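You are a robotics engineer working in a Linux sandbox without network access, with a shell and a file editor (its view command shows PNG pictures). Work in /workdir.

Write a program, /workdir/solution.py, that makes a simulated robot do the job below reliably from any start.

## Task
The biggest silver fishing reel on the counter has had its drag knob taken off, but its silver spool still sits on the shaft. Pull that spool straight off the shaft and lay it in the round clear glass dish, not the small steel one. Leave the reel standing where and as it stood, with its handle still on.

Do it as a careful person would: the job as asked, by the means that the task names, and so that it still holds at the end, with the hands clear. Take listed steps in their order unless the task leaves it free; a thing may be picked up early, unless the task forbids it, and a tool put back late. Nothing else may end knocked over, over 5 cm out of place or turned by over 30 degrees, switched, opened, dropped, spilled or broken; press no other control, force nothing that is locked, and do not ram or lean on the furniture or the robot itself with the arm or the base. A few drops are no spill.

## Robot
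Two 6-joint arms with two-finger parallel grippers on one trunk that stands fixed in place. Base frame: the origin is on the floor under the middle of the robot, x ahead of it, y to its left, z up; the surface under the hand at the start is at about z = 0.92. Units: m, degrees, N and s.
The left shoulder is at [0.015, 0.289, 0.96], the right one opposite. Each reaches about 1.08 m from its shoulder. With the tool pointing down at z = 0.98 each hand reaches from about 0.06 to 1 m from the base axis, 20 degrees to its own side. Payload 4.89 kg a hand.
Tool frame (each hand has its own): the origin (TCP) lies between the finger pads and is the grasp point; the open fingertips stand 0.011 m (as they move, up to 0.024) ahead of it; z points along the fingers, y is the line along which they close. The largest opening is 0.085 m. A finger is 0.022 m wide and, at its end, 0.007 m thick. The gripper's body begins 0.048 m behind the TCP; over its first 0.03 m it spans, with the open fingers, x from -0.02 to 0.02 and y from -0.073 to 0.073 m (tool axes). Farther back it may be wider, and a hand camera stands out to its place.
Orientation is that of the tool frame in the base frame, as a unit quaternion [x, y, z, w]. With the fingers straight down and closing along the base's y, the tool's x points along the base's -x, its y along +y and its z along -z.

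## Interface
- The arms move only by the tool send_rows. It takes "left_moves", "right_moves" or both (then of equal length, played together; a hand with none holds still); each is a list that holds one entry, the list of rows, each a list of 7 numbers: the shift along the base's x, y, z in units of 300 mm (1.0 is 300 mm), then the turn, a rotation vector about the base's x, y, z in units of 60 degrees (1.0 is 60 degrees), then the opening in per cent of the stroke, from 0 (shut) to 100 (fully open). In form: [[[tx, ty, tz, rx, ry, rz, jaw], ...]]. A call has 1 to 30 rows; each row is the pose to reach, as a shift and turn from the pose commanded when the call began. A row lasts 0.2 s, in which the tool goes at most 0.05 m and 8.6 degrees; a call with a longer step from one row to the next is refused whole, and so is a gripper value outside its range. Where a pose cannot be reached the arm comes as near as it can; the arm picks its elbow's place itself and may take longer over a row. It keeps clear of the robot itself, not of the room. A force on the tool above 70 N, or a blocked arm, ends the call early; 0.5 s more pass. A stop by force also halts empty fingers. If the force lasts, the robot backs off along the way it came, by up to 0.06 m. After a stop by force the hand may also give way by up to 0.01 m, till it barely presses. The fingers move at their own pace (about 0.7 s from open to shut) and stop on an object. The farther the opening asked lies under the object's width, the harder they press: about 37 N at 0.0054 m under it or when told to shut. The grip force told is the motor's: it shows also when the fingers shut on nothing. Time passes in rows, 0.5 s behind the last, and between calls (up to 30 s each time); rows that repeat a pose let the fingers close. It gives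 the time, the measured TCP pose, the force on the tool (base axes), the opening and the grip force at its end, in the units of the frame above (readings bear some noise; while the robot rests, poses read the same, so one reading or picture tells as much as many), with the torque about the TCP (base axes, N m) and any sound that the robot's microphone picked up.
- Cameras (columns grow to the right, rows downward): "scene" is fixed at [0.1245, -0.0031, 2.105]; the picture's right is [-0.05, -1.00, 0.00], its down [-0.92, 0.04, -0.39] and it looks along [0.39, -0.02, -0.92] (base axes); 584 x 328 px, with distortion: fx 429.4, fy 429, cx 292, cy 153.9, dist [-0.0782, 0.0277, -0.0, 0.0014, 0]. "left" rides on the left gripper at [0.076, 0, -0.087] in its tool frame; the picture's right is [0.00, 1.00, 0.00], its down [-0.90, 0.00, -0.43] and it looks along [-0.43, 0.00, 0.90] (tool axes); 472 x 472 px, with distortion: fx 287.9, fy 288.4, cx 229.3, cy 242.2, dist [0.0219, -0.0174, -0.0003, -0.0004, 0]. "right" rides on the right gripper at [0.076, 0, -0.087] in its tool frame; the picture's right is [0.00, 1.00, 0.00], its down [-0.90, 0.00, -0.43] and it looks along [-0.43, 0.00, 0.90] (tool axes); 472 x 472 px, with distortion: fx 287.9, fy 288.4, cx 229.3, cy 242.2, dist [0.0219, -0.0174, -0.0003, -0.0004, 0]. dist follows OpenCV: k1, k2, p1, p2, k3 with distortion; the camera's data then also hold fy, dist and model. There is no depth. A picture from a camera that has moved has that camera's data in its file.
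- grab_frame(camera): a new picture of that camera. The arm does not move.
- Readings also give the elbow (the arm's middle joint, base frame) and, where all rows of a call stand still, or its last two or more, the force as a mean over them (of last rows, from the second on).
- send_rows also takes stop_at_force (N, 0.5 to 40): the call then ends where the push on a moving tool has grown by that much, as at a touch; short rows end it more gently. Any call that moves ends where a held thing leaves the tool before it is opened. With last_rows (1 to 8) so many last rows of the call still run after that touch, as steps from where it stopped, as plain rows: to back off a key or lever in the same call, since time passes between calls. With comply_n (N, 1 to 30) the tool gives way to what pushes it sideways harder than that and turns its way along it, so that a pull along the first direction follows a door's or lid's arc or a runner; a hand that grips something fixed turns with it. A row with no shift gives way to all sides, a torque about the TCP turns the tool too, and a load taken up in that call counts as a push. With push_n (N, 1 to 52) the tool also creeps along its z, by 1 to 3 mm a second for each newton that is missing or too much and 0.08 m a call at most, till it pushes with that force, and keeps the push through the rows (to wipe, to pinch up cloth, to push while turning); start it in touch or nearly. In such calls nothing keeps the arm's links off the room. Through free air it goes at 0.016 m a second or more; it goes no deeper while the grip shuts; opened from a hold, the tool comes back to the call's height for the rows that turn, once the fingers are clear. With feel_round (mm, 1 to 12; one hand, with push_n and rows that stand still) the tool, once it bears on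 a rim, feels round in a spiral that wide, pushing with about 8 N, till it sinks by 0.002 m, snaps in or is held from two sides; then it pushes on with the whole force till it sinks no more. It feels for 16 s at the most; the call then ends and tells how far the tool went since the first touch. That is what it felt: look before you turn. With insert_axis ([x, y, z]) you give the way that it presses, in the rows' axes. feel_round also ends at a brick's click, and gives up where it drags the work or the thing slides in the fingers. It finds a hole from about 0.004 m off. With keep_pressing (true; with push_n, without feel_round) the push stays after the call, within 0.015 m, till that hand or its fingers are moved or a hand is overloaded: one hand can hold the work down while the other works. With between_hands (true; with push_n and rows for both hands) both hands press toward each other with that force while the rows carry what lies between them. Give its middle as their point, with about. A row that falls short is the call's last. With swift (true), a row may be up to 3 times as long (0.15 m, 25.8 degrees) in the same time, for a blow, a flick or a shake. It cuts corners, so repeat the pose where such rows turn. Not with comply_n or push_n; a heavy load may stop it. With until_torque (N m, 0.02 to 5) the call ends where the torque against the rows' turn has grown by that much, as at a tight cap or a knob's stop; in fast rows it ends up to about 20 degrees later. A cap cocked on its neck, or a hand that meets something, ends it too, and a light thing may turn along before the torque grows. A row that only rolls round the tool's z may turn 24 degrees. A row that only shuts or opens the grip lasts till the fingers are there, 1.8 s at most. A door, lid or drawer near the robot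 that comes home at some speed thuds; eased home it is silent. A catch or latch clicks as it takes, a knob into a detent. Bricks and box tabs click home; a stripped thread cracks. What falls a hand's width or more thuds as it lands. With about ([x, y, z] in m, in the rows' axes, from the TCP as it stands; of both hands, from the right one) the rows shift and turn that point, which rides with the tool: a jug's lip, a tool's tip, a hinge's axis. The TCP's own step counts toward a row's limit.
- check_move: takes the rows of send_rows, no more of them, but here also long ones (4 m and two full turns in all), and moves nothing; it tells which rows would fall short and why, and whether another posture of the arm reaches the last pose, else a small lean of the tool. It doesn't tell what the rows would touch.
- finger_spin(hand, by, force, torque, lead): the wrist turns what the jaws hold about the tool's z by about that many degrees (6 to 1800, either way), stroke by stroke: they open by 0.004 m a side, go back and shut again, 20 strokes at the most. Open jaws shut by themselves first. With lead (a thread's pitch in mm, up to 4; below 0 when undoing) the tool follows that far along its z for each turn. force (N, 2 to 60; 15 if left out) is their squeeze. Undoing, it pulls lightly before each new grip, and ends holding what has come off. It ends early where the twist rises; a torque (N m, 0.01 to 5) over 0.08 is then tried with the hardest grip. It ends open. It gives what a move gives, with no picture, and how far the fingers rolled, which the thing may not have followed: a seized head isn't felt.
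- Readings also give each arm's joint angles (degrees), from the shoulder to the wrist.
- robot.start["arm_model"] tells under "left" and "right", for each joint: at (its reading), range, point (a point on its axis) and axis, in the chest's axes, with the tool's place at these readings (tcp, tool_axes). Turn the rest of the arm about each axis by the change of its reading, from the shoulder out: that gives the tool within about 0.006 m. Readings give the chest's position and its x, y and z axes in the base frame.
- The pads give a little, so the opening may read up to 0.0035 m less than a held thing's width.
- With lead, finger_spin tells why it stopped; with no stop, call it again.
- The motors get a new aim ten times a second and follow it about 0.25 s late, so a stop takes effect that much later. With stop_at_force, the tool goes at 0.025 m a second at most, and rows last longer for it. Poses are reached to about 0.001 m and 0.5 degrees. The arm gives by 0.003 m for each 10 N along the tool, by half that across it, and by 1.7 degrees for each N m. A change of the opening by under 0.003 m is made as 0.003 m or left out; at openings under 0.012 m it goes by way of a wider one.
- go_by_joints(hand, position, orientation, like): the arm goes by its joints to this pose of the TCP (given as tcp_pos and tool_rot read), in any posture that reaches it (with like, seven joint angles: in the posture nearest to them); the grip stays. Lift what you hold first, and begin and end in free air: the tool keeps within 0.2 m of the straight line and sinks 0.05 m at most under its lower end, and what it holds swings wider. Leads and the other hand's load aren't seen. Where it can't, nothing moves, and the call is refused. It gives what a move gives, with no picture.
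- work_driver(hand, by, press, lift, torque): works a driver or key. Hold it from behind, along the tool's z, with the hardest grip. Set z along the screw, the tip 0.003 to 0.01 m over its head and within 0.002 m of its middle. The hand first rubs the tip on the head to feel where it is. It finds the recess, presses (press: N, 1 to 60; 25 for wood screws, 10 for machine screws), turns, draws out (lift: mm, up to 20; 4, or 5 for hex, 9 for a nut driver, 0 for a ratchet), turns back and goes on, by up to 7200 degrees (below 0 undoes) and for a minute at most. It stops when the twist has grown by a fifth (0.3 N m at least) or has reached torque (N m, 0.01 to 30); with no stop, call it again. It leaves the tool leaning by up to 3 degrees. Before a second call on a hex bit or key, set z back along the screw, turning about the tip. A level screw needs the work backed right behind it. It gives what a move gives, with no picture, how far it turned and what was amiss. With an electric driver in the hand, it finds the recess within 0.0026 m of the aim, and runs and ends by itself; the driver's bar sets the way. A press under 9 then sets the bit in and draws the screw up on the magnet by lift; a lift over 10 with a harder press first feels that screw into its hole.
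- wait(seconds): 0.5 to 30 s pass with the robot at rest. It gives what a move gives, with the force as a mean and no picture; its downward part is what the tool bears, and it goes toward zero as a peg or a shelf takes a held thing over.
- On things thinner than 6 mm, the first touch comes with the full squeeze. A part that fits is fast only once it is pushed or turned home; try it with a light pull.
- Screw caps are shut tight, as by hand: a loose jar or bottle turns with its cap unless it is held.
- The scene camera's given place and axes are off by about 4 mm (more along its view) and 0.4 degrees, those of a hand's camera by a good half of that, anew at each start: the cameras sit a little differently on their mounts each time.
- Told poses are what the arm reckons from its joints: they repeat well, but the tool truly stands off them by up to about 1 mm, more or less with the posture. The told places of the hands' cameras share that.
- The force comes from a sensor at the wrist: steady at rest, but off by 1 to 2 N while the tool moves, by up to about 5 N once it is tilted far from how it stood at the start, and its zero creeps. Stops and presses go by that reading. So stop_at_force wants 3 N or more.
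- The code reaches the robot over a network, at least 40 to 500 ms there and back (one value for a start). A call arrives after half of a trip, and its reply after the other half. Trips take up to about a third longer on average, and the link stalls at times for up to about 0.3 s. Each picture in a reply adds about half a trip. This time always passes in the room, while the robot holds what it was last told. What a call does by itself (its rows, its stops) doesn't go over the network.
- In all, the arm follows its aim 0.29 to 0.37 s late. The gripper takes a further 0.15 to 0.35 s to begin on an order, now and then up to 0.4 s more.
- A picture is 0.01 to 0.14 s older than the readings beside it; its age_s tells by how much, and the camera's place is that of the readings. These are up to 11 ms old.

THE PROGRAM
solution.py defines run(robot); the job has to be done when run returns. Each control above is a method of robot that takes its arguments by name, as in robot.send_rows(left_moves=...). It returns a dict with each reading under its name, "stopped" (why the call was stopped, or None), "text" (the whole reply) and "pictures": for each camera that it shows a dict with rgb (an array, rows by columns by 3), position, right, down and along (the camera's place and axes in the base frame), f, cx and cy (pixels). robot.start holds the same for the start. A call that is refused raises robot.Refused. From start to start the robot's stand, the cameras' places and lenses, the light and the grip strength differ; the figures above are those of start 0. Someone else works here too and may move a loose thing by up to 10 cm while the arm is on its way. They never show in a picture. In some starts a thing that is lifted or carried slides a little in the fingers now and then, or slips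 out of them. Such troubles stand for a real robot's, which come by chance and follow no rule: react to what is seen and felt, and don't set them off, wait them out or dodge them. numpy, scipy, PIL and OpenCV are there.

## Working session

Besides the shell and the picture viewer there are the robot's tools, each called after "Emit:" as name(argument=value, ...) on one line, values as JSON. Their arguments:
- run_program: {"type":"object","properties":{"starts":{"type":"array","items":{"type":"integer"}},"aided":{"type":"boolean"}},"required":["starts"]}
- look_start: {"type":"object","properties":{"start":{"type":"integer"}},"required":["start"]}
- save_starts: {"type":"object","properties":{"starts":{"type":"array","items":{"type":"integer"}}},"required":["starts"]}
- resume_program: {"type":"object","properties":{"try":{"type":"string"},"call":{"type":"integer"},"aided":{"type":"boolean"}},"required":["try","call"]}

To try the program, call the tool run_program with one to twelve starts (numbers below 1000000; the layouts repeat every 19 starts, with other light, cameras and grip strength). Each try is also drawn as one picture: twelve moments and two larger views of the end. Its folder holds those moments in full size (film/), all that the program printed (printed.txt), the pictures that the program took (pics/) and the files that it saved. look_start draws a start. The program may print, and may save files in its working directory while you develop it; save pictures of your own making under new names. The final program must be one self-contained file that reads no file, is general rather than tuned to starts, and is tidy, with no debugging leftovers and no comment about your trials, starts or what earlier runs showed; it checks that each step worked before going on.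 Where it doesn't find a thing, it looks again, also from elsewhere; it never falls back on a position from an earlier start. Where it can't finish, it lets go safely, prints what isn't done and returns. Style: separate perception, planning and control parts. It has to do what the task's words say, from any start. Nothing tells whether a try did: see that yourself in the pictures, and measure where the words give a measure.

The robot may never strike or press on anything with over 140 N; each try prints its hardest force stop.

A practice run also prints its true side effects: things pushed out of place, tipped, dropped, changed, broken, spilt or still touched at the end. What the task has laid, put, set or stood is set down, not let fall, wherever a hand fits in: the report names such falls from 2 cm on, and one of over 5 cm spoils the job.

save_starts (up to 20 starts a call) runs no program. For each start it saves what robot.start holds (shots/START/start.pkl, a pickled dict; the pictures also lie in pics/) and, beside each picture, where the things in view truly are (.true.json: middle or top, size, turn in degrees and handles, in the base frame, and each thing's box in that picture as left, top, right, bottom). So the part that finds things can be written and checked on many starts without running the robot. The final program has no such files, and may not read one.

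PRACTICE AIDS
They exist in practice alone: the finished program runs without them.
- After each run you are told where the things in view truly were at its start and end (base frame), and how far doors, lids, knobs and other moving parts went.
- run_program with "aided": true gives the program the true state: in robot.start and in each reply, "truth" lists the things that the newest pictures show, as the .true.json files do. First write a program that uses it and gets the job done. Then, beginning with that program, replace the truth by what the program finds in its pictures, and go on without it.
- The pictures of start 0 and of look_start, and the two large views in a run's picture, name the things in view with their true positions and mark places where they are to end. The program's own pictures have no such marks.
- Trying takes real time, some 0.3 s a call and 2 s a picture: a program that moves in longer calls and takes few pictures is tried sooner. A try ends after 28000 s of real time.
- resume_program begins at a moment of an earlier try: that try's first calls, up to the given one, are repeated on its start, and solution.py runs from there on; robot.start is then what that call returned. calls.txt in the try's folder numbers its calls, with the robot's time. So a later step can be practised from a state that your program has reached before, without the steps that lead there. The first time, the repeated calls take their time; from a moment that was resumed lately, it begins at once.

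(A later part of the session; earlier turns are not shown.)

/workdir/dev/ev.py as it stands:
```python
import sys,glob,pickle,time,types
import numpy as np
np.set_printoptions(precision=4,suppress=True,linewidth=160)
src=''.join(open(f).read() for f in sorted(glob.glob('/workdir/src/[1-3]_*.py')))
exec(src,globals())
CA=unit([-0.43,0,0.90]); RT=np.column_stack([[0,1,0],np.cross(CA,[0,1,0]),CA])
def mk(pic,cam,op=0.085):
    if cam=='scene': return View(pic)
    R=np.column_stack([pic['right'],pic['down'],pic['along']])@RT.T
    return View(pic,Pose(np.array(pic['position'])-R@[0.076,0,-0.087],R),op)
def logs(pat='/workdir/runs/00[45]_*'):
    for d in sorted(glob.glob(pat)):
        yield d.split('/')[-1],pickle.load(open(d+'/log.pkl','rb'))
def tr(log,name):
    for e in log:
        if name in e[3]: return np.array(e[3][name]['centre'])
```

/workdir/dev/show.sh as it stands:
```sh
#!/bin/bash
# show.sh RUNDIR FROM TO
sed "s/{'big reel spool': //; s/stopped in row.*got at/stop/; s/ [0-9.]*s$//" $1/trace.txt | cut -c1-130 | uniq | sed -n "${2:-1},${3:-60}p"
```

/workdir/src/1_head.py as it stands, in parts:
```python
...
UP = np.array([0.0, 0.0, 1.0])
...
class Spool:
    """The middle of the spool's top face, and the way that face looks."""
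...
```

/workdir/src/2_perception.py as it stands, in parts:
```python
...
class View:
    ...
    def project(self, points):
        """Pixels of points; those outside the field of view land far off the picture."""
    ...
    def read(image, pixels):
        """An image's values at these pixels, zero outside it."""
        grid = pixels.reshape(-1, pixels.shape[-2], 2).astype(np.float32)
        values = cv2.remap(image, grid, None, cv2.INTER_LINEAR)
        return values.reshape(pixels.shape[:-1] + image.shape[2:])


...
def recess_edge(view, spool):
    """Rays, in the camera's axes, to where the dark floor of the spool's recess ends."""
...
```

```bash
cd /workdir; dev/show.sh runs/014_start111 4 20; echo; dev/show.sh runs/014_start101 14 36
```

```text
> locate_spool t=3 ([0.688, 0.075, 1.033], 0)}
  find_open_spool Spool([0.69   0.072  1.0265] ax [0. 0. 1.]) 
  fit_recess None 0.76
  fit_recess Spool([0.6881 0.0755 1.0301] ax [ 0.07 -0.05  1.  ]) 0.73
  find_bail 2.1468 
  find_stem 3.1852 0.27
> grip t=18 ([0.688, 0.075, 1.033], 0)}
  fit_recess Spool([0.6878 0.0751 1.0293] ax [ 0.07 -0.05  1.  ]) 0.71
  refit_spool Spool([0.6878 0.0751 1.0293] ax [ 0.07 -0.05  1.  ]) 
  fit_recess None 0.86
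  refit_spool None 
> let_go t=30 ([0.688, 0.075, 1.033], 0)}
> locate_spool t=35 ([0.688, 0.075, 1.033], 0)}
  find_open_spool Spool([0.6901 0.0715 1.0265] ax [0. 0. 1.]) 
  fit_recess Spool([0.6886 0.0753 1.0284] ax [ 0. -0.  1.]) 0.70
  find_bail 2.1206 
  find_stem 3.2289 0.26

   load -0.19 op 0.0645 [0.6875 0.0248 1.0401]
> lift t=36 ([0.688, 0.025, 1.033], 0)}
    ['heard: pop']
   load 0.61 op 0.0577 [0.6874 0.0249 1.046 ]
  find_slide 0 
   short left stopped in row 9 (left hand): the held thing left the tool; the commanded pose is now the measured one at [0.6872 0.
  find_slide None 
> let_go t=43 ([0.688, 0.025, 1.033], 0)}
> locate_spool t=46 ([0.688, 0.025, 1.033], 0)}
  find_open_spool Spool([0.6858 0.0212 1.0365] ax [0. 0. 1.]) 
  find_dish [ 0.556 -0.134  0.94 ] 0.87
  find_open_spool Spool([0.6858 0.0252 1.0365] ax [0. 0. 1.]) 
  fit_recess Spool([0.6877 0.0256 1.0343] ax [-0. -0.  1.]) 0.15
  find_bail 2.2515 
  find_stem 3.1678 0.39
> grip t=66 ([0.688, 0.025, 1.033], 0)}
  fit_recess Spool([0.6873 0.0259 1.0335] ax [-0. -0.  1.]) 0.26
  refit_spool Spool([0.6873 0.0259 1.0335] ax [-0. -0.  1.]) 
  fit_recess Spool([0.6872 0.026  1.0338] ax [-0. -0.  1.]) 0.22
  refit_spool Spool([0.6872 0.026  1.0338] ax [-0. -0.  1.]) 
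   load -0.19 op 0.0648 [0.6877 0.0256 1.0404]
    ['heard: snap']
> lift t=82 ([0.688, 0.025, 1.033], 0)}
```

```bash
cd /workdir && cat > dev/t7.py <<'EOF'
exec(open('/workdir/dev/ev.py').read())
import sys
tiles=[]
for name,log in logs(sys.argv[1]):
    S=tr(log,'big reel spool'); S[2]=1.056
    row=[]
    for e in log[3:7]:
        v=mk(e[2],e[1],.065); c=v.project(S[None])[0]; w=int(.033*288/np.linalg.norm(v.position-S)); k=190/w; o=(c-w).astype(int)
        t=cv2.resize(np.array(e[2]['rgb'])[o[1]:o[1]+2*w,o[0]:o[0]+2*w],(380,380),interpolation=cv2.INTER_CUBIC)
        r=recess_edge(v,Spool(S,UP))
        for p in v.project(v.position+r@v.axes.T): cv2.circle(t,tuple(((p-o+.5)*k).astype(int)),2,(255,0,0),-1)
        row.append(t)
    tiles.append(np.hstack(row))
cv2.imwrite('/tmp/a.png',np.vstack(tiles)[...,::-1])
EOF
python3 dev/t7.py '/workdir/runs/014_start1?[13]'
```

```text
(no output)
```

View /tmp/a.png

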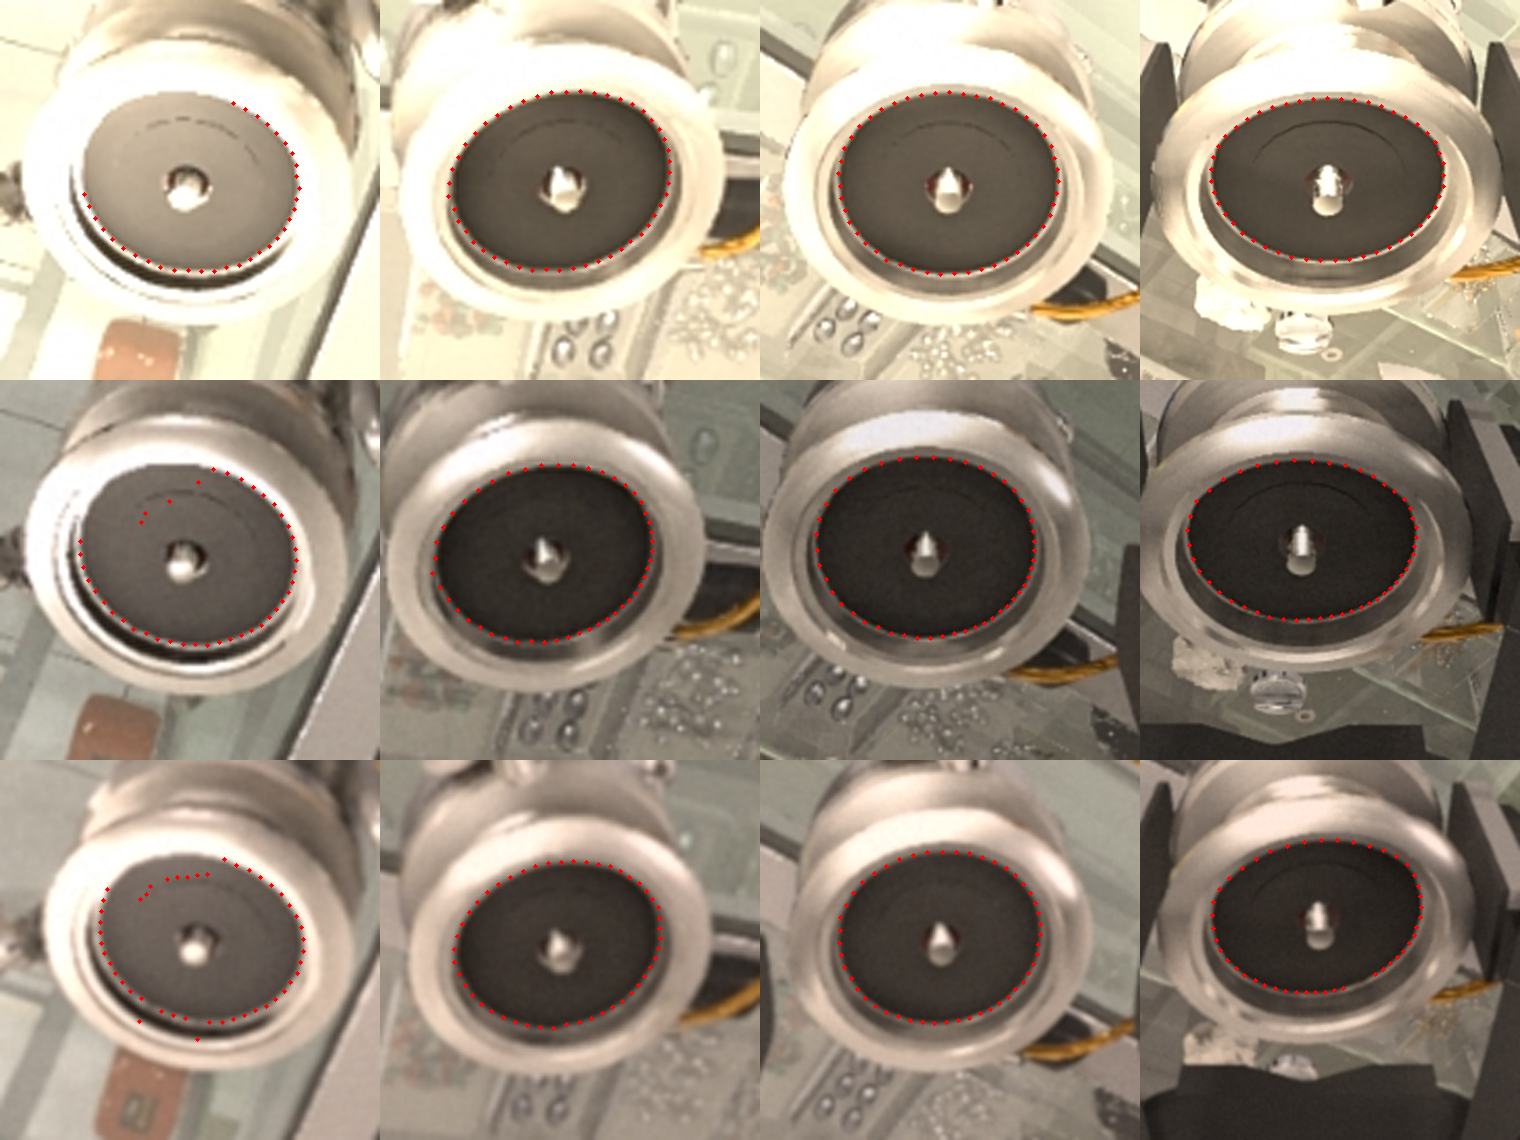

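```bash
cd /workdir && wc -l src/* && cat src/1_head.py src/2_perception.py
```

```text
  143 src/1_head.py
  390 src/2_perception.py
  198 src/3_planning.py
   84 src/4_control.py
  275 src/5_job.py
 1090 total
"""Pull the spool off the big fishing reel and lay it in the glass dish.

Perception finds things in the cameras' pictures, planning turns them into hand poses,
control moves the arms, and the job at the end ties the three together.
Lengths are in metres and angles in radians, in the robot's base frame.
"""
from dataclasses import dataclass
from functools import cached_property

import cv2
import numpy as np
from scipy.optimize import least_squares, minimize
from scipy.spatial.transform import Rotation

UP = np.array([0.0, 0.0, 1.0])
COUNTER_Z = 0.92
COUNTER_AREA = (0.30, 1.00, -0.70, 0.70)        # x from, x to, y from, y to

# The spool's outline, as (depth under its top face, radius): lip, waist and skirt.
SPOOL_PROFILE = np.array([(0.0, 0.026), (0.0015, 0.0276), (0.005, 0.0193), (0.0205, 0.0193),
                          (0.024, 0.029), (0.047, 0.0287)])
SPOOL_HEIGHT = 0.047
SPOOL_RADIUS = 0.029
# The dark hollow that the drag knob has left: (depth, radius) of its mouth and of its floor.
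RECESS = np.array([(0.001, 0.0203), (0.0054, 0.0191)])
BAIL_RADIUS = 0.050
BAIL_DEPTH = 0.011                              # under the top face of the seated spool
FOOT_REACH = 0.102                              # from the reel's shaft to its foot
DISH_RADIUS = 0.064
DISH_RIM_Z = COUNTER_Z + 0.020
DISH_FLOOR_Z = COUNTER_Z + 0.004
REEL_HEIGHTS = COUNTER_Z + np.arange(0.11, 0.165, 0.01)     # where a standing reel's top may be
SEARCH_REACH = 0.13                             # things may be moved between two looks
FULL_OPENING = 0.085


def unit(vector):
    return np.asarray(vector, float) / np.linalg.norm(vector)


def heading(angle):
    """The level unit vector at this angle from the base's x."""
    return np.stack([np.cos(angle), np.sin(angle), np.zeros_like(angle, float)], -1)


def bearing(vector):
    return np.arctan2(vector[1], vector[0])


def wrap(angle):
    return (angle + np.pi) % (2 * np.pi) - np.pi


def level_distance(a, b):
    return np.linalg.norm((np.asarray(a) - b)[..., :2], axis=-1)


def spokes(axis, count):
    """Evenly spread unit vectors at right angles to an axis."""
    first = unit(np.cross(axis, np.eye(3)[np.argmin(np.abs(axis))]))
    angles = np.arange(count)[:, None] * 2 * np.pi / count
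    return np.cos(angles) * first + np.sin(angles) * np.cross(axis, first)


@dataclass
class Pose:
    """A hand's TCP and its tool axes (the matrix's columns)."""
    position: np.ndarray
    axes: np.ndarray

    def to_base(self, points):
        return self.position + np.asarray(points) @ self.axes.T

    def to_tool(self, points):
        return (np.asarray(points) - self.position) @ self.axes

    def shifted(self, shift):
        return Pose(self.position + shift, self.axes)

    def at_height(self, z):
        return Pose(np.array([*self.position[:2], z]), self.axes)


@dataclass
class Spool:
    """The middle of the spool's top face, and the way that face looks."""
    top: np.ndarray
    axis: np.ndarray

    @property
    def middle(self):
        return self.top - self.axis * SPOOL_HEIGHT / 2

    @property
    def lowest(self):
        return self.outline()[:, 2].min()

    def moved(self, source, target):
        """Where the spool ends when a hand carries it from one pose to another."""
        return Spool(target.to_base(source.to_tool(self.top)), target.axes @ source.axes.T @ self.axis)

    def outline(self, count=16):
        """Points round the spool's two ends."""
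        rim = SPOOL_RADIUS * spokes(self.axis, count)
        return np.vstack([self.top + rim, self.top - self.axis * SPOOL_HEIGHT + rim])


@dataclass
class Reel:
    """Where the reel stands: the top of its shaft, and the bearings of its stem and bail."""
    top: np.ndarray
    stem: float
    bail: float

    def outline(self):
        """Points round its rotor and body."""
        return np.vstack([self.top - depth * UP + radius * spokes(UP, 12)
                          for depth, radius in ((0.02, 0.03), (0.07, 0.034), (0.13, 0.012))])


def fingertip_reach(opening):
    """How far the fingertips stand ahead of the TCP."""
    return 0.024 - 0.013 * (opening / FULL_OPENING) ** 2.5


def hand_boxes(opening):
    """The gripper as boxes (low corner, high corner) in the tool frame."""
    inner, tip = opening / 2, fingertip_reach(opening)
    boxes = [((-0.018, -0.045, -0.078), (0.018, 0.045, -0.052))]
    for side in (-1, 1):
        for half_width, y_from, y_to, z_from, z_to in (
                (0.011, inner, inner + 0.008, tip - 0.038, tip),
                (0.014, inner, inner + 0.022, tip - 0.055, tip - 0.030),
                (0.018, min(inner, 0.03), min(inner + 0.036, 0.073), -0.078, tip - 0.048)):
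            low, high = sorted((side * y_from, side * y_to))
            boxes.append(((-half_width, low, z_from), (half_width, high, z_to)))
    return np.array(boxes)


def box_points(box, count=2):
    """A grid of points through a box; with two a side, its corners."""
    return np.stack(np.meshgrid(*np.linspace(*box, count).T), -1).reshape(-1, 3)


# ------------------------------------------------------------------------------ perception

def edge_directions(colour, faint=0.025):
    """Each pixel's edge direction as (cos, sin) of the doubled angle, faint edges near zero."""
    gy, gx = np.gradient(cv2.GaussianBlur(colour, (0, 0), 0.9), axis=(0, 1))
    xx, yy, xy = (gx * gx).mean(2), (gy * gy).mean(2), (gx * gy).mean(2)
    return np.dstack([yy - xx, -2 * xy]) / (xx + yy + faint ** 2)[..., None]


class View:
    """One picture with its camera, and which of its pixels show the room."""

    def __init__(self, picture, hand=None, opening=FULL_OPENING):
        self.position = np.array(picture["position"], float)
        self.axes = np.column_stack([picture["right"], picture["down"], picture["along"]])
        self.focal = np.array([picture["f"], picture.get("fy", picture["f"])], float)
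        self.centre = np.array([picture["cx"], picture["cy"]], float)
        self.distortion = np.array(picture.get("dist", np.zeros(5)), float)
        self.colour = np.log(np.asarray(picture["rgb"], np.float32)[..., :3] + 16)
        self.grey = self.colour.mean(2)
        self.clear = np.ones(self.grey.shape, np.float32)
        if hand is not None:
            for box in hand_boxes(opening):
                self.hide(hand.to_base(box_points(box)))

    def hide(self, points):
        """Leave out the pixels that a convex thing with these corners covers."""
        local = (points - self.position) @ self.axes
        pixels = local[:, :2] / np.maximum(local[:, 2:], 0.004) * self.focal + self.centre
        hull = cv2.convexHull(np.round(pixels).astype(np.int32))
        cv2.fillConvexPoly(self.clear, hull, 0)
        cv2.polylines(self.clear, [hull], True, 0, 9)

    def project(self, points):
        """Pixels of points; those outside the field of view land far off the picture."""
        local = (points - self.position) @ self.axes
        depth = np.maximum(local[..., 2], 1e-3)
        x, y = local[..., 0] / depth, local[..., 1] / depth
        r2 = np.minimum(x * x + y * y, 2.0)
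        k1, k2, p1, p2, k3 = self.distortion
        radial = 1 + r2 * (k1 + r2 * (k2 + r2 * k3))
        bent = np.stack([x * radial + 2 * p1 * x * y + p2 * (r2 + 2 * x * x),
                         y * radial + 2 * p2 * x * y + p1 * (r2 + 2 * y * y)], -1)
        return np.where(r2[..., None] < 2.0, bent * self.focal + self.centre, -1000.0)

    def rays(self, pixels):
        """Rays through these pixels, in the camera's axes."""
        if not len(pixels):
            return np.empty((0, 3))
        matrix = np.vstack([np.column_stack([np.diag(self.focal), self.centre]), UP])
        flat = cv2.undistortPoints(pixels[:, None], matrix, self.distortion)[:, 0]
        return np.column_stack([flat, np.ones(len(flat))])

    @cached_property
    def edge_field(self):
        return cv2.GaussianBlur(edge_directions(self.colour) * self.clear[..., None], (0, 0), 0.7)

    def edge_match(self, points, tangents):
        """From -1 to 1 for each point: does the picture show an edge there, running that way?"""
        pixels = self.project(points)
        step = self.project(points + 0.001 * tangents) - pixels
        doubled = 2 * np.arctan2(step[..., 1], step[..., 0])
        field = self.read(self.edge_field, pixels)
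        return field[..., 0] * np.cos(doubled) + field[..., 1] * np.sin(doubled)

    @staticmethod
    def read(image, pixels):
        """An image's values at these pixels, zero outside it."""
        grid = pixels.reshape(-1, pixels.shape[-2], 2).astype(np.float32)
        values = cv2.remap(image, grid, None, cv2.INTER_LINEAR)
        return values.reshape(pixels.shape[:-1] + image.shape[2:])


def level_grid(area, cell, z):
    xs = np.arange(area[0], area[1], cell)
    ys = np.arange(area[2], area[3], cell)
    return np.stack(np.meshgrid(xs, ys, [z], indexing="ij"), -1)[:, :, 0]


def area_round(point, reach):
    return point[0] - reach, point[0] + reach, point[1] - reach, point[1] + reach


def ring_kernel(inner, outer, cell, sector=0, sectors=1):
    """A kernel that averages a level grid over a ring, or over one sector of it."""
    steps = np.arange(-int(outer / cell), int(outer / cell) + 1) * cell
    x, y = np.meshgrid(steps, steps, indexing="ij")
    ring = (np.hypot(x, y) >= inner) & (np.hypot(x, y) <= outer)
    ring &= np.floor(np.arctan2(y, x) / (2 * np.pi) * sectors) % sectors == sector
    return (ring / ring.sum()).astype(np.float32)


def average(image, kernel):
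    return cv2.filter2D(image, -1, kernel, borderType=cv2.BORDER_CONSTANT)


def find_open_spool(views, area, heights):
    """The top of an upright spool with no drag knob: a dark disc in a bright ring.

    The size of the pattern is that of the big reel's spool, so smaller reels do not match.
    """
    cell = 0.002
    disc, ring = ring_kernel(0.005, 0.016, cell), ring_kernel(0.021, 0.0265, cell)
    best_score, best_top = 0.5, None
    for z in heights:
        grid = level_grid(area, cell, z)
        total, count = np.zeros(grid.shape[:2]), np.zeros(grid.shape[:2])
        for view in views:
            pixels = view.project(grid)
            grey = view.read(view.grey, pixels)
            seen = average(view.read(view.clear, pixels), ring) > 0.9
            dark, bright = average(grey, disc), average(grey, ring)
            spread = (average(grey ** 2, disc) - dark ** 2 + average(grey ** 2, ring) - bright ** 2) / 2
            step = (bright - dark) / 2
            total += seen * step / np.sqrt(step ** 2 + np.maximum(spread, 0) + 0.2 ** 2)
            count += seen
        score = total / np.maximum(count, min(len(views), 1.25))
        if score.max() > best_score:
            best_score, best_top = score.max(), grid[np.unravel_index(score.argmax(), score.shape)]
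    return None if best_top is None else Spool(best_top, UP)


def recess_edge(view, spool):
    """Rays, in the camera's axes, to where the dark floor of the spool's recess ends."""
    radii = np.arange(0.008, 0.0262, 0.0002)
    middle = spool.top - spool.axis * RECESS[:, 0].mean()
    pixels = view.project(middle + spokes(spool.axis, 48)[:, None] * radii[:, None])
    grey = np.exp(view.read(view.grey, pixels))
    dark, bright = np.median(grey[:, radii < 0.013]), np.median(grey[:, radii > 0.022])
    if bright < 1.35 * dark:
        return np.empty((0, 3))
    lit = (grey > dark + 0.13 * (bright - dark)) & (radii > 0.011)
    slope = np.gradient(cv2.GaussianBlur(grey, (0, 0), 1.5, sigmaY=0.1), axis=1)
    crest = (slope >= np.roll(slope, -1, 1)) & (np.cumsum(lit, 1) > 0)
    first = crest.argmax(1)
    rows = np.arange(len(first))
    good = (radii[first] > 0.012) & (view.read(view.clear, pixels)[rows, first] > 0.99)
    return view.rays(pixels[rows, first][good])


def fit_recess(views, spool, tilt_doubt=0.01):
    """The spool's pose from the edge of its recess in close views of one hand camera.

    The camera's small error on its mount is solved for along with it.
    Gives None where the pictures, the last above all, do not agree on such an edge.
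    """
    across = spokes(spool.axis, 4)[:2]
    doubt = np.array([0.05] * 3 + [tilt_doubt] * 2 + [0.0015] * 3 + [0.003] * 3)

    def posed(values):
        return Spool(spool.top + values[:3], unit(spool.axis + values[3:5] @ across))

    def misses(values, sights, far_side=True):
        """In pixels, how far each ray passes from the edge of the mouth or of the floor.

        The near side shows the mouth. The far side may show either, as the wall mirrors the floor.
        """
        fitted, turn = posed(values), Rotation.from_rotvec(values[8:]).as_matrix()
        found = []
        for view, rays in sights:
            eye, rays = view.position + view.axes @ values[5:8], rays @ (view.axes @ turn).T
            outside = []
            for depth, radius in RECESS:
                middle = fitted.top - depth * fitted.axis
                ranges = (middle - eye) @ fitted.axis / (rays @ fitted.axis)
                hits = eye + rays * ranges[:, None]
                outside.append(np.linalg.norm(hits - middle, axis=1) - radius)
            mouth, floor = outside[0], np.maximum(*outside)
            if far_side:
                off = np.where(np.abs(mouth) < np.abs(floor), mouth, floor)
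            else:
                off = np.where(floor - mouth < 0.0025, floor, 0)
            found.append(off / ranges * view.focal[0])
        return np.concatenate(found)

    def errors(values, sights, far_side=True):
        off = misses(values, sights, far_side)
        return np.concatenate([0.5 * off / np.sqrt(1 + np.abs(off)), values / doubt])

    values = np.zeros(len(doubt))
    for far_side in (False, False, True, True):
        sights = [(view, recess_edge(view, posed(values))) for view in views]
        sights = [(view, rays) for view, rays in sights if len(rays) >= 24]
        if len(sights) < min(2, len(views)) or sights[-1][0] is not views[-1]:
            return None
        values = least_squares(errors, values, x_scale=doubt, args=(sights, far_side)).x
    DEBUG['miss'] = np.median(np.abs(misses(values, sights))), values, (errors(values, sights) ** 2).sum()
    worst = max(np.median(np.abs(misses(values, [sight]))) for sight in sights)
    return posed(values) if worst < 1.0 else None


def find_bail(views, spool):
    """The bearing, from the spool's axis, of the middle of the golden bail wire."""
    angles = np.radians(np.arange(0, 360, 3))
    radii = BAIL_RADIUS + np.arange(-0.006, 0.0061, 0.0005)
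    points = spool.top - BAIL_DEPTH * UP + heading(angles)[:, None] * radii[:, None]
    total, count = np.zeros(len(angles)), np.zeros(len(angles))
    for view in views:
        pixels = view.project(points)
        colour = view.read(view.colour, pixels)
        gold = colour[..., 0] - colour[..., 2]
        seen = view.read(view.clear, pixels).min(1) > 0.99
        total += seen * (gold.max(1) - np.median(gold, 1) > 0.25)
        count += seen
    wire = (total - 0.4 * count) / np.maximum(count, 1)
    arcs = np.abs(wrap(angles[:, None] - angles)) < np.radians(57)
    score = arcs @ wire / arcs.sum(1)
    if score.max() < 0.2:
        return None
    return bearing(heading(angles[score > score.max() - 0.03]).sum(0))


def find_stem(views, top):
    """The bearing, from the shaft, of the reel's stem and foot."""
    # Their edges, from end to end, as (out from the shaft, sideways, up from the shaft's top).
    lines = [((FOOT_REACH, -0.006, -0.021), (FOOT_REACH, 0.006, -0.021))]
    for side in (-1, 1):
        lines += [((0.056, side * 0.0055, -0.074), (0.072, side * 0.005, -0.068)),
                  ((0.072, side * 0.005, -0.068), (0.088, side * 0.0055, -0.061)),
                  ((FOOT_REACH, side * 0.008, -0.024), (FOOT_REACH, side * 0.008, -0.09))]
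    points = np.vstack([np.linspace(start, end, 8) for start, end in lines])
    tangents = np.repeat([unit(np.subtract(end, start)) for start, end in lines], 8, axis=0)
    angles = np.radians(np.arange(0, 360, 0.5))
    turns = Rotation.from_rotvec(angles[:, None] * UP).as_matrix().transpose(0, 2, 1)
    score = np.mean([view.edge_match(top + points @ turns, tangents @ turns).mean(1)
                     for view in views], axis=0)
    DEBUG['stem'] = score
    return angles[score.argmax()] if score.max() > 0.2 else None


def find_dish(views, area, least_seen=0.8):
    """The middle of the glass dish's rim: a round edge that is bluer inside than outside.

    The share of the rim named by least_seen has to show for a full score.
    """
    cell, sectors = 0.002, 12
    grid = level_grid(area, cell, DISH_RIM_Z)
    edge, blue, count = (np.zeros((sectors,) + grid.shape[:2], np.float32) for _ in range(3))
    for view in views:
        pixels = view.project(grid)
        clear, colour = view.read(view.clear, pixels), view.read(view.colour, pixels)
        tint, glare = colour[..., 2] - colour[..., 1], np.float32(colour[..., 1] > np.log(262))
        directions = edge_directions(colour, 0.015)
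        for sector in range(sectors):
            inside, rim, outside = (
                ring_kernel(DISH_RADIUS + inner, DISH_RADIUS + outer, cell, sector, sectors)
                for inner, outer in ((-0.011, -0.002), (-0.004, 0.003), (0.002, 0.011)))
            seen = np.minimum(average(clear, inside), average(clear, outside)) > 0.98
            doubled = 4 * np.pi * (sector + 0.5) / sectors
            edge[sector] += seen * (average(directions, rim) @ (np.cos(doubled), -np.sin(doubled)))
            bluer = np.tanh((average(tint, inside) - average(tint, outside)) / 0.05)
            blue[sector] += seen * np.maximum(bluer, average(glare, outside) - 0.5)
            count[sector] += seen
    evidence = np.minimum(2 * edge, blue) / np.maximum(count, 1)
    score = np.sqrt(np.maximum(evidence, 0)).sum(0)
    score /= np.maximum((count > 0).sum(0), least_seen * sectors)
    DEBUG['dish'] = score, grid
    if score.max() < 0.58:
        return None
    return grid[np.unravel_index(score.argmax(), score.shape)]


def find_changes(before, after):
    """Spool-sized places on the counter that look different now, the most changed first."""
    cell = 0.003
    grid = level_grid(COUNTER_AREA, cell, COUNTER_Z + SPOOL_RADIUS)
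    disc = ring_kernel(0, 0.026, cell)
    total, count = np.zeros(grid.shape[:2]), np.zeros(grid.shape[:2])
    for pair in zip(before, after):
        pixels = [view.project(grid) for view in pair]
        old, new = (view.read(cv2.GaussianBlur(view.colour, (0, 0), 1.0), at)
                    for view, at in zip(pair, pixels))
        clear = pair[0].read(pair[0].clear, pixels[0]) * pair[1].read(pair[1].clear, pixels[1])
        if not (clear > 0.99).any():
            continue
        new -= np.median((new - old)[clear > 0.99], axis=0)
        change = np.maximum(new - cv2.dilate(old, None), cv2.erode(old, None) - new).max(2)
        seen = average(clear, disc) > 0.7
        total += seen * average(np.clip(change / 0.08 - 0.5, 0, 1) * (clear > 0.99), disc)
        count += seen
    score = total / np.maximum(count, 1.3)
    DEBUG['change'] = score.copy(), grid
    places = []
    while score.max() > 0.2 and len(places) < 4:
        places.append(grid[np.unravel_index(score.argmax(), score.shape)])
        score[level_distance(grid, places[-1]) < 0.06] = 0
    return places


def spool_edges(spool, eye):
    """The edges of the spool that show from a viewpoint, as points and their tangents."""
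    def solid(points):
        depth = (spool.top - points) @ spool.axis
        radius = np.linalg.norm(points - spool.top + depth[..., None] * spool.axis, axis=-1)
        return radius < np.interp(depth - 0.0003, *SPOOL_PROFILE.T, left=0, right=0) - 0.0005

    rays = spokes(spool.axis, 40)
    facing = unit(eye - spool.middle) @ spool.axis
    rings = [SPOOL_PROFILE[1], SPOOL_PROFILE[4], SPOOL_PROFILE[5] + (0.0005, 0)]
    if facing > 0.2:
        rings.append((0.0, RECESS[0, 1]))
    points = [spool.top - depth * spool.axis + radius * rays for depth, radius in rings]
    tangents = [np.cross(spool.axis, rays)] * len(rings)
    if abs(facing) < 0.9:
        for side in np.outer((-1, 1), unit(np.cross(spool.axis, eye - spool.middle))):
            for start, end in (SPOOL_PROFILE[2:4], SPOOL_PROFILE[4:6]):
                depth, radius = np.linspace(start, end, 10)[1:-1].T
                points.append(spool.top - np.outer(depth, spool.axis) + np.outer(radius, side))
                tangents.append(np.tile(spool.axis, (len(depth), 1)))
    points, tangents = np.vstack(points), np.vstack(tangents)
    sight = (eye - points) / np.linalg.norm(eye - points, axis=1, keepdims=True)
    shown = ~solid(points + np.arange(0.002, 0.07, 0.002)[:, None, None] * sight).any(0)
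    return points[shown], tangents[shown]


def spool_match(views, spool, shifts=np.zeros((1, 3))):
    """How well the pictures show the spool in this pose, for each of these shifts."""
    total, count = 0, 0
    for view in views:
        points, tangents = spool_edges(spool, view.position)
        points = points + shifts[:, None]
        seen = view.read(view.clear, view.project(points)).mean(1)
        total += view.edge_match(points, tangents).mean(1)
        count += seen
        if unit(view.position - spool.top) @ spool.axis > 0.35:
            rays = spokes(spool.axis, 12)
            lip, floor = (view.read(view.grey, view.project(ring + shifts[:, None])).mean(1)
                          for ring in (spool.top + 0.0235 * rays,
                                       spool.top - 0.003 * spool.axis + 0.011 * rays))
            total += 0.3 * seen * (np.clip(lip - floor, 0, 0.6) - 0.4)
    return total / np.maximum(count, 0.7 * len(views))


def refine_spool(views, spool):
    """The nearby pose of the spool that matches the pictures best, and how well it does."""
    across = spokes(spool.axis, 4)[:2]

    def posed(values):
        axis = unit(spool.axis + 0.05 * values[3:] @ across)
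        return Spool(spool.middle + 0.002 * values[:3] + axis * SPOOL_HEIGHT / 2, axis)

    found = minimize(lambda values: -spool_match(views, posed(values))[0], np.zeros(5),
                     method="Nelder-Mead",
                     options={"initial_simplex": np.eye(6, 5, -1), "maxfev": 150})
    return posed(found.x), -found.fun


def refit_spool(views, spool):
    """The spool's pose with one more view, or None if that view does not show it there."""
    if spool.axis[2] > 0.99:
        return fit_recess(views, spool)
    spool, _ = refine_spool(views, spool)
    return spool if spool_match(views[-1:], spool)[0] > 0.2 else None


def find_loose_spool(views, place, reach=0.033):
    """The spool near this place in close views, whichever way up it has come to rest."""
    shifts = level_grid(area_round((0, 0), reach), 0.0025, 0).reshape(-1, 3)
    guesses = []
    for tilt, count in ((0, 1), (25, 8), (60, 12), (90, 30), (120, 12), (155, 8), (180, 1)):
        for axis in np.cos(np.radians(tilt)) * UP + np.sin(np.radians(tilt)) * spokes(UP, count):
            spool = Spool(np.zeros(3), axis)
            top = np.array([*(place - spool.middle)[:2], COUNTER_Z + 0.002 - spool.lowest])
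            score = spool_match(views, Spool(top, axis), shifts)
            guesses.append((score.max(), Spool(top + shifts[score.argmax()], axis)))
    guesses.sort(key=lambda guess: -guess[0])
    fits = [refine_spool(views, guess) for _, guess in guesses[:5]]
    spool, score = max(fits, key=lambda fit: fit[1])
    DEBUG['loose'] = fits
    if abs(spool.axis[2]) > 0.99:
        axis = UP * np.sign(spool.axis[2])
        spool = Spool(spool.middle + axis * SPOOL_HEIGHT / 2, axis)
    return spool if score > 0.33 else None


def find_seated_spool(views, place):
    """The spool on the reel's shaft round this place in close views; upright, or else cocked."""
    rough = find_open_spool(views, area_round(place, SEARCH_REACH), REEL_HEIGHTS)
    return rough and (fit_recess(views, rough) or fit_recess(views, rough, tilt_doubt=0.2))


def find_slide(view, spool):
    """How far the held spool has slid down from where it was gripped, if the picture shows it."""
    slides = np.arange(-0.008, 0.04, 0.001)
    score = spool_match([view], spool, -slides[:, None] * UP)
    return max(slides[score.argmax()], 0) if score.max() > 0.2 else None

DEBUG = {}
```

```bash
cd /workdir && cat src/3_planning.py src/4_control.py
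```

```text
# -------------------------------------------------------------------------------- planning

HAND_DOWN = np.diag([-1.0, 1.0, -1.0])          # fingers down, camera toward the robot
SIDES = {"left": 1, "right": -1}
GRIP_DEPTH = 0.017                              # of the TCP under the spool's upper end
CARRY_CLEARANCE = 0.022


def turn(axis, angle):
    return Rotation.from_rotvec(unit(axis) * angle).as_matrix()


def tool_axes(approach, closing):
    return np.column_stack([np.cross(closing, approach), closing, approach])


def twist_from_home(axes):
    return Rotation.from_matrix(axes @ HAND_DOWN.T).as_rotvec()


def straight_path(start, goal, step):
    """Poses from start (left out) to goal; the wrist turns by way of the middle of its range."""
    first, last = twist_from_home(start.axes), twist_from_home(goal.axes)
    count = max(np.linalg.norm(goal.position - start.position) / step,
                np.linalg.norm(last - first) / np.radians(6.5), 1)
    return [Pose(start.position + part * (goal.position - start.position),
                 Rotation.from_rotvec(first + part * (last - first)).as_matrix() @ HAND_DOWN)
            for part in np.linspace(0, 1, int(np.ceil(count)) + 1)[1:]]


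def lookout_pose(side, shift=(0, 0)):
    """High over the counter; the two hands' cameras together cover the space in front."""
    return Pose(np.array([0.59 + shift[0], SIDES[side] * (0.17 + shift[1]), 1.30]), HAND_DOWN)


def parking_pose(side):
    """Out of the other arm's way, with the camera facing the middle of the counter."""
    return Pose(np.array([0.50, SIDES[side] * 0.52, 1.27]),
                turn(UP, -SIDES[side] * np.radians(65)) @ HAND_DOWN)


def from_shoulder(side, point):
    return (point - np.array([0.06, SIDES[side] * 0.42, 0])) * (1, 1, 0)


def viewing_poses(side, target, lowest, swing=0.0):
    """Two close looks at a point, turned and tilted opposite ways, the TCP above a height.

    Far from the shoulder the hand leans outward, which shortens the reach.
    """
    outward = from_shoulder(side, target)
    lean = turn(np.cross(outward, UP), np.clip((np.linalg.norm(outward) - 0.74) * 4, 0, 0.6))
    poses = []
    for sign in (-1, 1):
        axes = (lean @ turn(outward, sign * np.radians(12))
                @ turn(UP, bearing(outward) + swing + sign * np.radians(45)) @ HAND_DOWN)
        distance = max(0.075, (lowest - target[2]) / -axes[2, 2])
        poses.append(Pose(target - distance * axes[:, 2], axes))
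    return poses


def hand_points(opening):
    """Points through the whole hand, with its wrist and camera, in the tool frame."""
    wrist = ((-0.052, -0.045, -0.20), (0.04, 0.045, -0.078))
    camera = ((0.04, -0.022, -0.125), (0.10, 0.022, -0.072))
    return np.vstack([box_points(box, 4) for box in (*hand_boxes(opening), wrist, camera)])


def reel_obstacles(reel):
    """The reel as upright blocks with round ends: (one end, other end, radius, top height)."""
    def out(angle, distance):
        return reel.top + heading(angle) * distance

    top = reel.top[2]
    wire = [out(reel.bail + angle, 0.047) for angle in np.radians([-90, -60, -30, 0, 30, 60, 85])]
    crank = reel.stem - np.pi / 2
    return [(reel.top, reel.top, 0.006, top),
            (reel.top, reel.top, 0.030, top - 0.025),
            *[(start, end, 0.009, top - 0.002) for start, end in zip(wire, wire[1:])],
            (reel.top, out(reel.stem, FOOT_REACH), 0.008, top - 0.05),
            (out(reel.stem, FOOT_REACH), out(reel.stem, FOOT_REACH), 0.010, top - 0.02),
            (reel.top, out(crank, 0.05), 0.012, top - 0.07),
            (out(crank, 0.05), out(crank - 0.52, 0.105), 0.018, top - 0.07)]


def dish_obstacles(dish):
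    rim = dish + (DISH_RADIUS - 0.005) * spokes(UP, 12)
    return [(start, end, 0.008, DISH_RIM_Z) for start, end in zip(rim, np.roll(rim, 1, axis=0))]


def gaps(points, obstacles):
    """For each obstacle and point: how far the point is beside it, and how far above it."""
    beside, above = [], []
    for start, end, radius, top in obstacles:
        run = (end - start)[:2]
        part = np.clip((points - start)[:, :2] @ run / max(run @ run, 1e-9), 0, 1)
        beside.append(level_distance(points, start + part[:, None] * (end - start)) - radius)
        above.append(points[:, 2] - top)
    return np.array(beside), np.array(above)


def room(points, obstacles):
    """The least gap to the obstacles of points that come straight down to where they are."""
    return np.maximum(*gaps(points, obstacles)).min()


def is_end_up(spool):
    return abs(spool.axis[2]) > 0.7


def is_on_shaft(spool, reel):
    return (level_distance(spool.middle, reel.top) < 0.02 and spool.axis[2] > 0.7
            and spool.top[2] > reel.top[2] - 0.015)


def is_in_dish(spool, dish):
    return (level_distance(spool.middle, dish) < DISH_RADIUS - SPOOL_RADIUS
            and spool.middle[2] < DISH_RIM_Z + SPOOL_RADIUS - 0.004)


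@dataclass
class Grasp:
    """A way to hold the spool: the hand's pose, and how wide it opens on its way down."""
    pose: Pose
    opening: float


def grasps(spool, reel, dish):
    """Ways to take the spool across its skirt, the best first."""
    if is_end_up(spool):
        approach = -spool.axis * np.sign(spool.axis[2])
        centre = spool.middle - approach * (SPOOL_HEIGHT / 2 - GRIP_DEPTH)
        angles = reel.bail + np.radians(np.arange(0, 360, 15))
    else:
        approach = unit(np.cross(spool.axis, np.cross(spool.axis, UP)))
        centre = spool.top - 0.031 * spool.axis - 0.003 * approach
        angles = bearing(spool.axis) + np.radians([-90, 90])
    seated = is_on_shaft(spool, reel)
    obstacles = reel_obstacles(reel) + dish_obstacles(dish)
    ranked = []
    for angle in angles:
        closing = unit(heading(angle) - approach * (heading(angle) @ approach))
        for lean in np.radians([0, -15, 15, -30, 30]):
            axes = turn(closing, lean) @ tool_axes(approach, closing)
            cost = 0.2 * np.linalg.norm(twist_from_home(axes)) + 2 * abs(lean)
            if seated:
                # One finger goes between spool and bail, where the wire stands farthest off.
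                off_middle = abs(np.sin(angle - reel.bail))
                if off_middle < 0.3:
                    pose = Pose(centre - 0.0005 * heading(reel.bail), axes)
                    ranked.append((cost + off_middle, Grasp(pose, 0.0645)))
                continue
            for opening, higher in ((0.078, 0), (0.068, 0), (0.074, 0.011)):
                pose = Pose(centre + higher * UP, axes)
                gap = room(pose.to_base(hand_points(opening)), obstacles)
                if gap > 0.001:
                    price = 30 * (0.078 - opening) + 50 * higher + 80 * max(0, 0.015 - gap)
                    ranked.append((cost + price, Grasp(pose, opening)))
    return [grasp for _, grasp in sorted(ranked, key=lambda pair: pair[0])]


def placements(hand, spool, reel, dish):
    """Hand poses that rest the held spool level in the middle of the dish, the best first."""
    rest = UP * np.sign(spool.axis[2]) if is_end_up(spool) else heading(bearing(spool.axis))
    level = Rotation.align_vectors([rest], [spool.axis])[0].as_matrix() @ hand.axes
    ranked = []
    for angle in np.radians(np.arange(-180, 180, 15)):
        pose = Pose(hand.position, turn(UP, angle) @ level)
        laid = spool.moved(hand, pose)
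        pose = pose.shifted([*(dish - laid.middle)[:2], DISH_FLOOR_Z - laid.lowest])
        gap = room(pose.to_base(hand_points(0.07)), reel_obstacles(reel))
        if gap > 0.003:
            cost = abs(angle) + 0.5 * np.linalg.norm(twist_from_home(pose.axes))
            ranked.append((cost + 150 * max(0, 0.02 - gap), pose))
    return [pose for _, pose in sorted(ranked, key=lambda pair: pair[0])]


def carry_path(hand, spool, placement, reel):
    """A low way from the hand's pose to just over a placement that stays clear of the reel."""
    goal = placement.shifted((DISH_RIM_Z - DISH_FLOOR_Z + CARRY_CLEARANCE) * UP)
    path = [hand]
    if level_distance(spool.middle, reel.top) < 0.02:
        # Leave the reel on its open side, opposite the bail.
        path += straight_path(hand, hand.shifted(-0.05 * heading(reel.bail)), 0.0125)
    path += straight_path(path[-1], goal, 0.0125)
    points = np.vstack([hand_points(2 * SPOOL_RADIUS), hand.to_tool(spool.outline())])
    heights = []
    for pose in path:
        beside, above = gaps(pose.to_base(points), reel_obstacles(reel))
        lacking = np.where(beside < 0.015, CARRY_CLEARANCE - above, -1).max()
        lowest = pose.to_base(points)[:, 2].min()
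        heights.append(pose.position[2] + max(lacking, DISH_RIM_Z + CARRY_CLEARANCE - lowest))
    steps = np.abs(np.arange(len(path))[:, None] - np.arange(len(path)))
    heights[0] = max(heights[0], hand.position[2])
    heights = (np.array(heights) - 0.02 * np.maximum(steps - 1, 0)).max(1)
    return [pose.at_height(z) for pose, z in zip(path, heights)]



# --------------------------------------------------------------------------------- control

ROW_SHIFT, ROW_TURN = 0.3, np.radians(60)       # the units of a row
ROWS_PER_CALL = 28
TOUCH_FORCE = 3.5


def look_from_above(robot):
    return View(robot.grab_frame(camera="scene")["pictures"]["scene"])


class Arm:
    """One arm with its gripper and camera."""

    def __init__(self, robot, side):
        self.robot, self.side = robot, side
        self.readings = robot.start
        self.jaw = min(self.opening, FULL_OPENING)

    @property
    def pose(self):
        return Pose(np.array(self.readings[self.side + "_tcp_pos"], float),
                    Rotation.from_quat(self.readings[self.side + "_tool_rot"]).as_matrix())

    @property
    def opening(self):
        return self.readings[self.side + "_opening"]

    def rows(self, poses):
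        now = self.pose
        return {self.side + "_moves": [[
            [*map(float, (pose.position - now.position) / ROW_SHIFT),
             *map(float, Rotation.from_matrix(pose.axes @ now.axes.T).as_rotvec() / ROW_TURN),
             float(100 * self.jaw / FULL_OPENING)] for pose in poses]]}

    def follow(self, poses, **options):
        """Go through these poses, one a row. True when the hand got to the last unhindered."""
        for first in range(0, len(poses), ROWS_PER_CALL):
            part = poses[first:first + ROWS_PER_CALL]
            self.readings = self.robot.send_rows(**self.rows(part + part[-1:]), **options)
            off = Rotation.from_matrix(self.pose.axes @ part[-1].axes.T).magnitude()
            if (self.readings["stopped"] or off > np.radians(1.5)
                    or np.linalg.norm(self.pose.position - part[-1].position) > 0.003):
                return False
        return True

    def move(self, goal, step=0.04, **options):
        return self.follow(straight_path(self.pose, goal, step), **options)

    def rise_to(self, height, step=0.02):
        """Go straight up to at least this height."""
        lacking = height - self.pose.position[2]
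        return lacking < 0.001 or self.move(self.pose.shifted(lacking * UP), step)

    def touches(self, goal):
        """Go slowly toward a pose. True when something was touched on the way."""
        self.move(goal, 0.003, stop_at_force=TOUCH_FORCE)
        return bool(self.readings["stopped"])

    def can_reach(self, *poses):
        """Can the hand go through these poses, one after the other, from where it is?"""
        path = [self.pose]
        for pose in poses:
            path += straight_path(path[-1], pose, 0.1)[::-4][::-1]
        return "every row is in reach" in self.robot.check_move(**self.rows(path[1:]))["text"]

    def set_jaw(self, opening):
        if opening != self.jaw:
            self.jaw = opening
            self.follow([self.pose] * 3)

    def load(self):
        """The downward force on the tool, as a mean over a short rest."""
        self.readings = self.robot.wait(seconds=0.6)
        return -self.readings[self.side + "_mean force"][2]

    def holds_spool(self):
        return self.jaw == 0 and SPOOL_HEIGHT - 0.006 < self.opening < 2 * SPOOL_RADIUS + 0.006

    def look(self):
        picture = self.robot.grab_frame(camera=self.side)["pictures"][self.side]
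        return View(picture, self.pose, self.opening)
```

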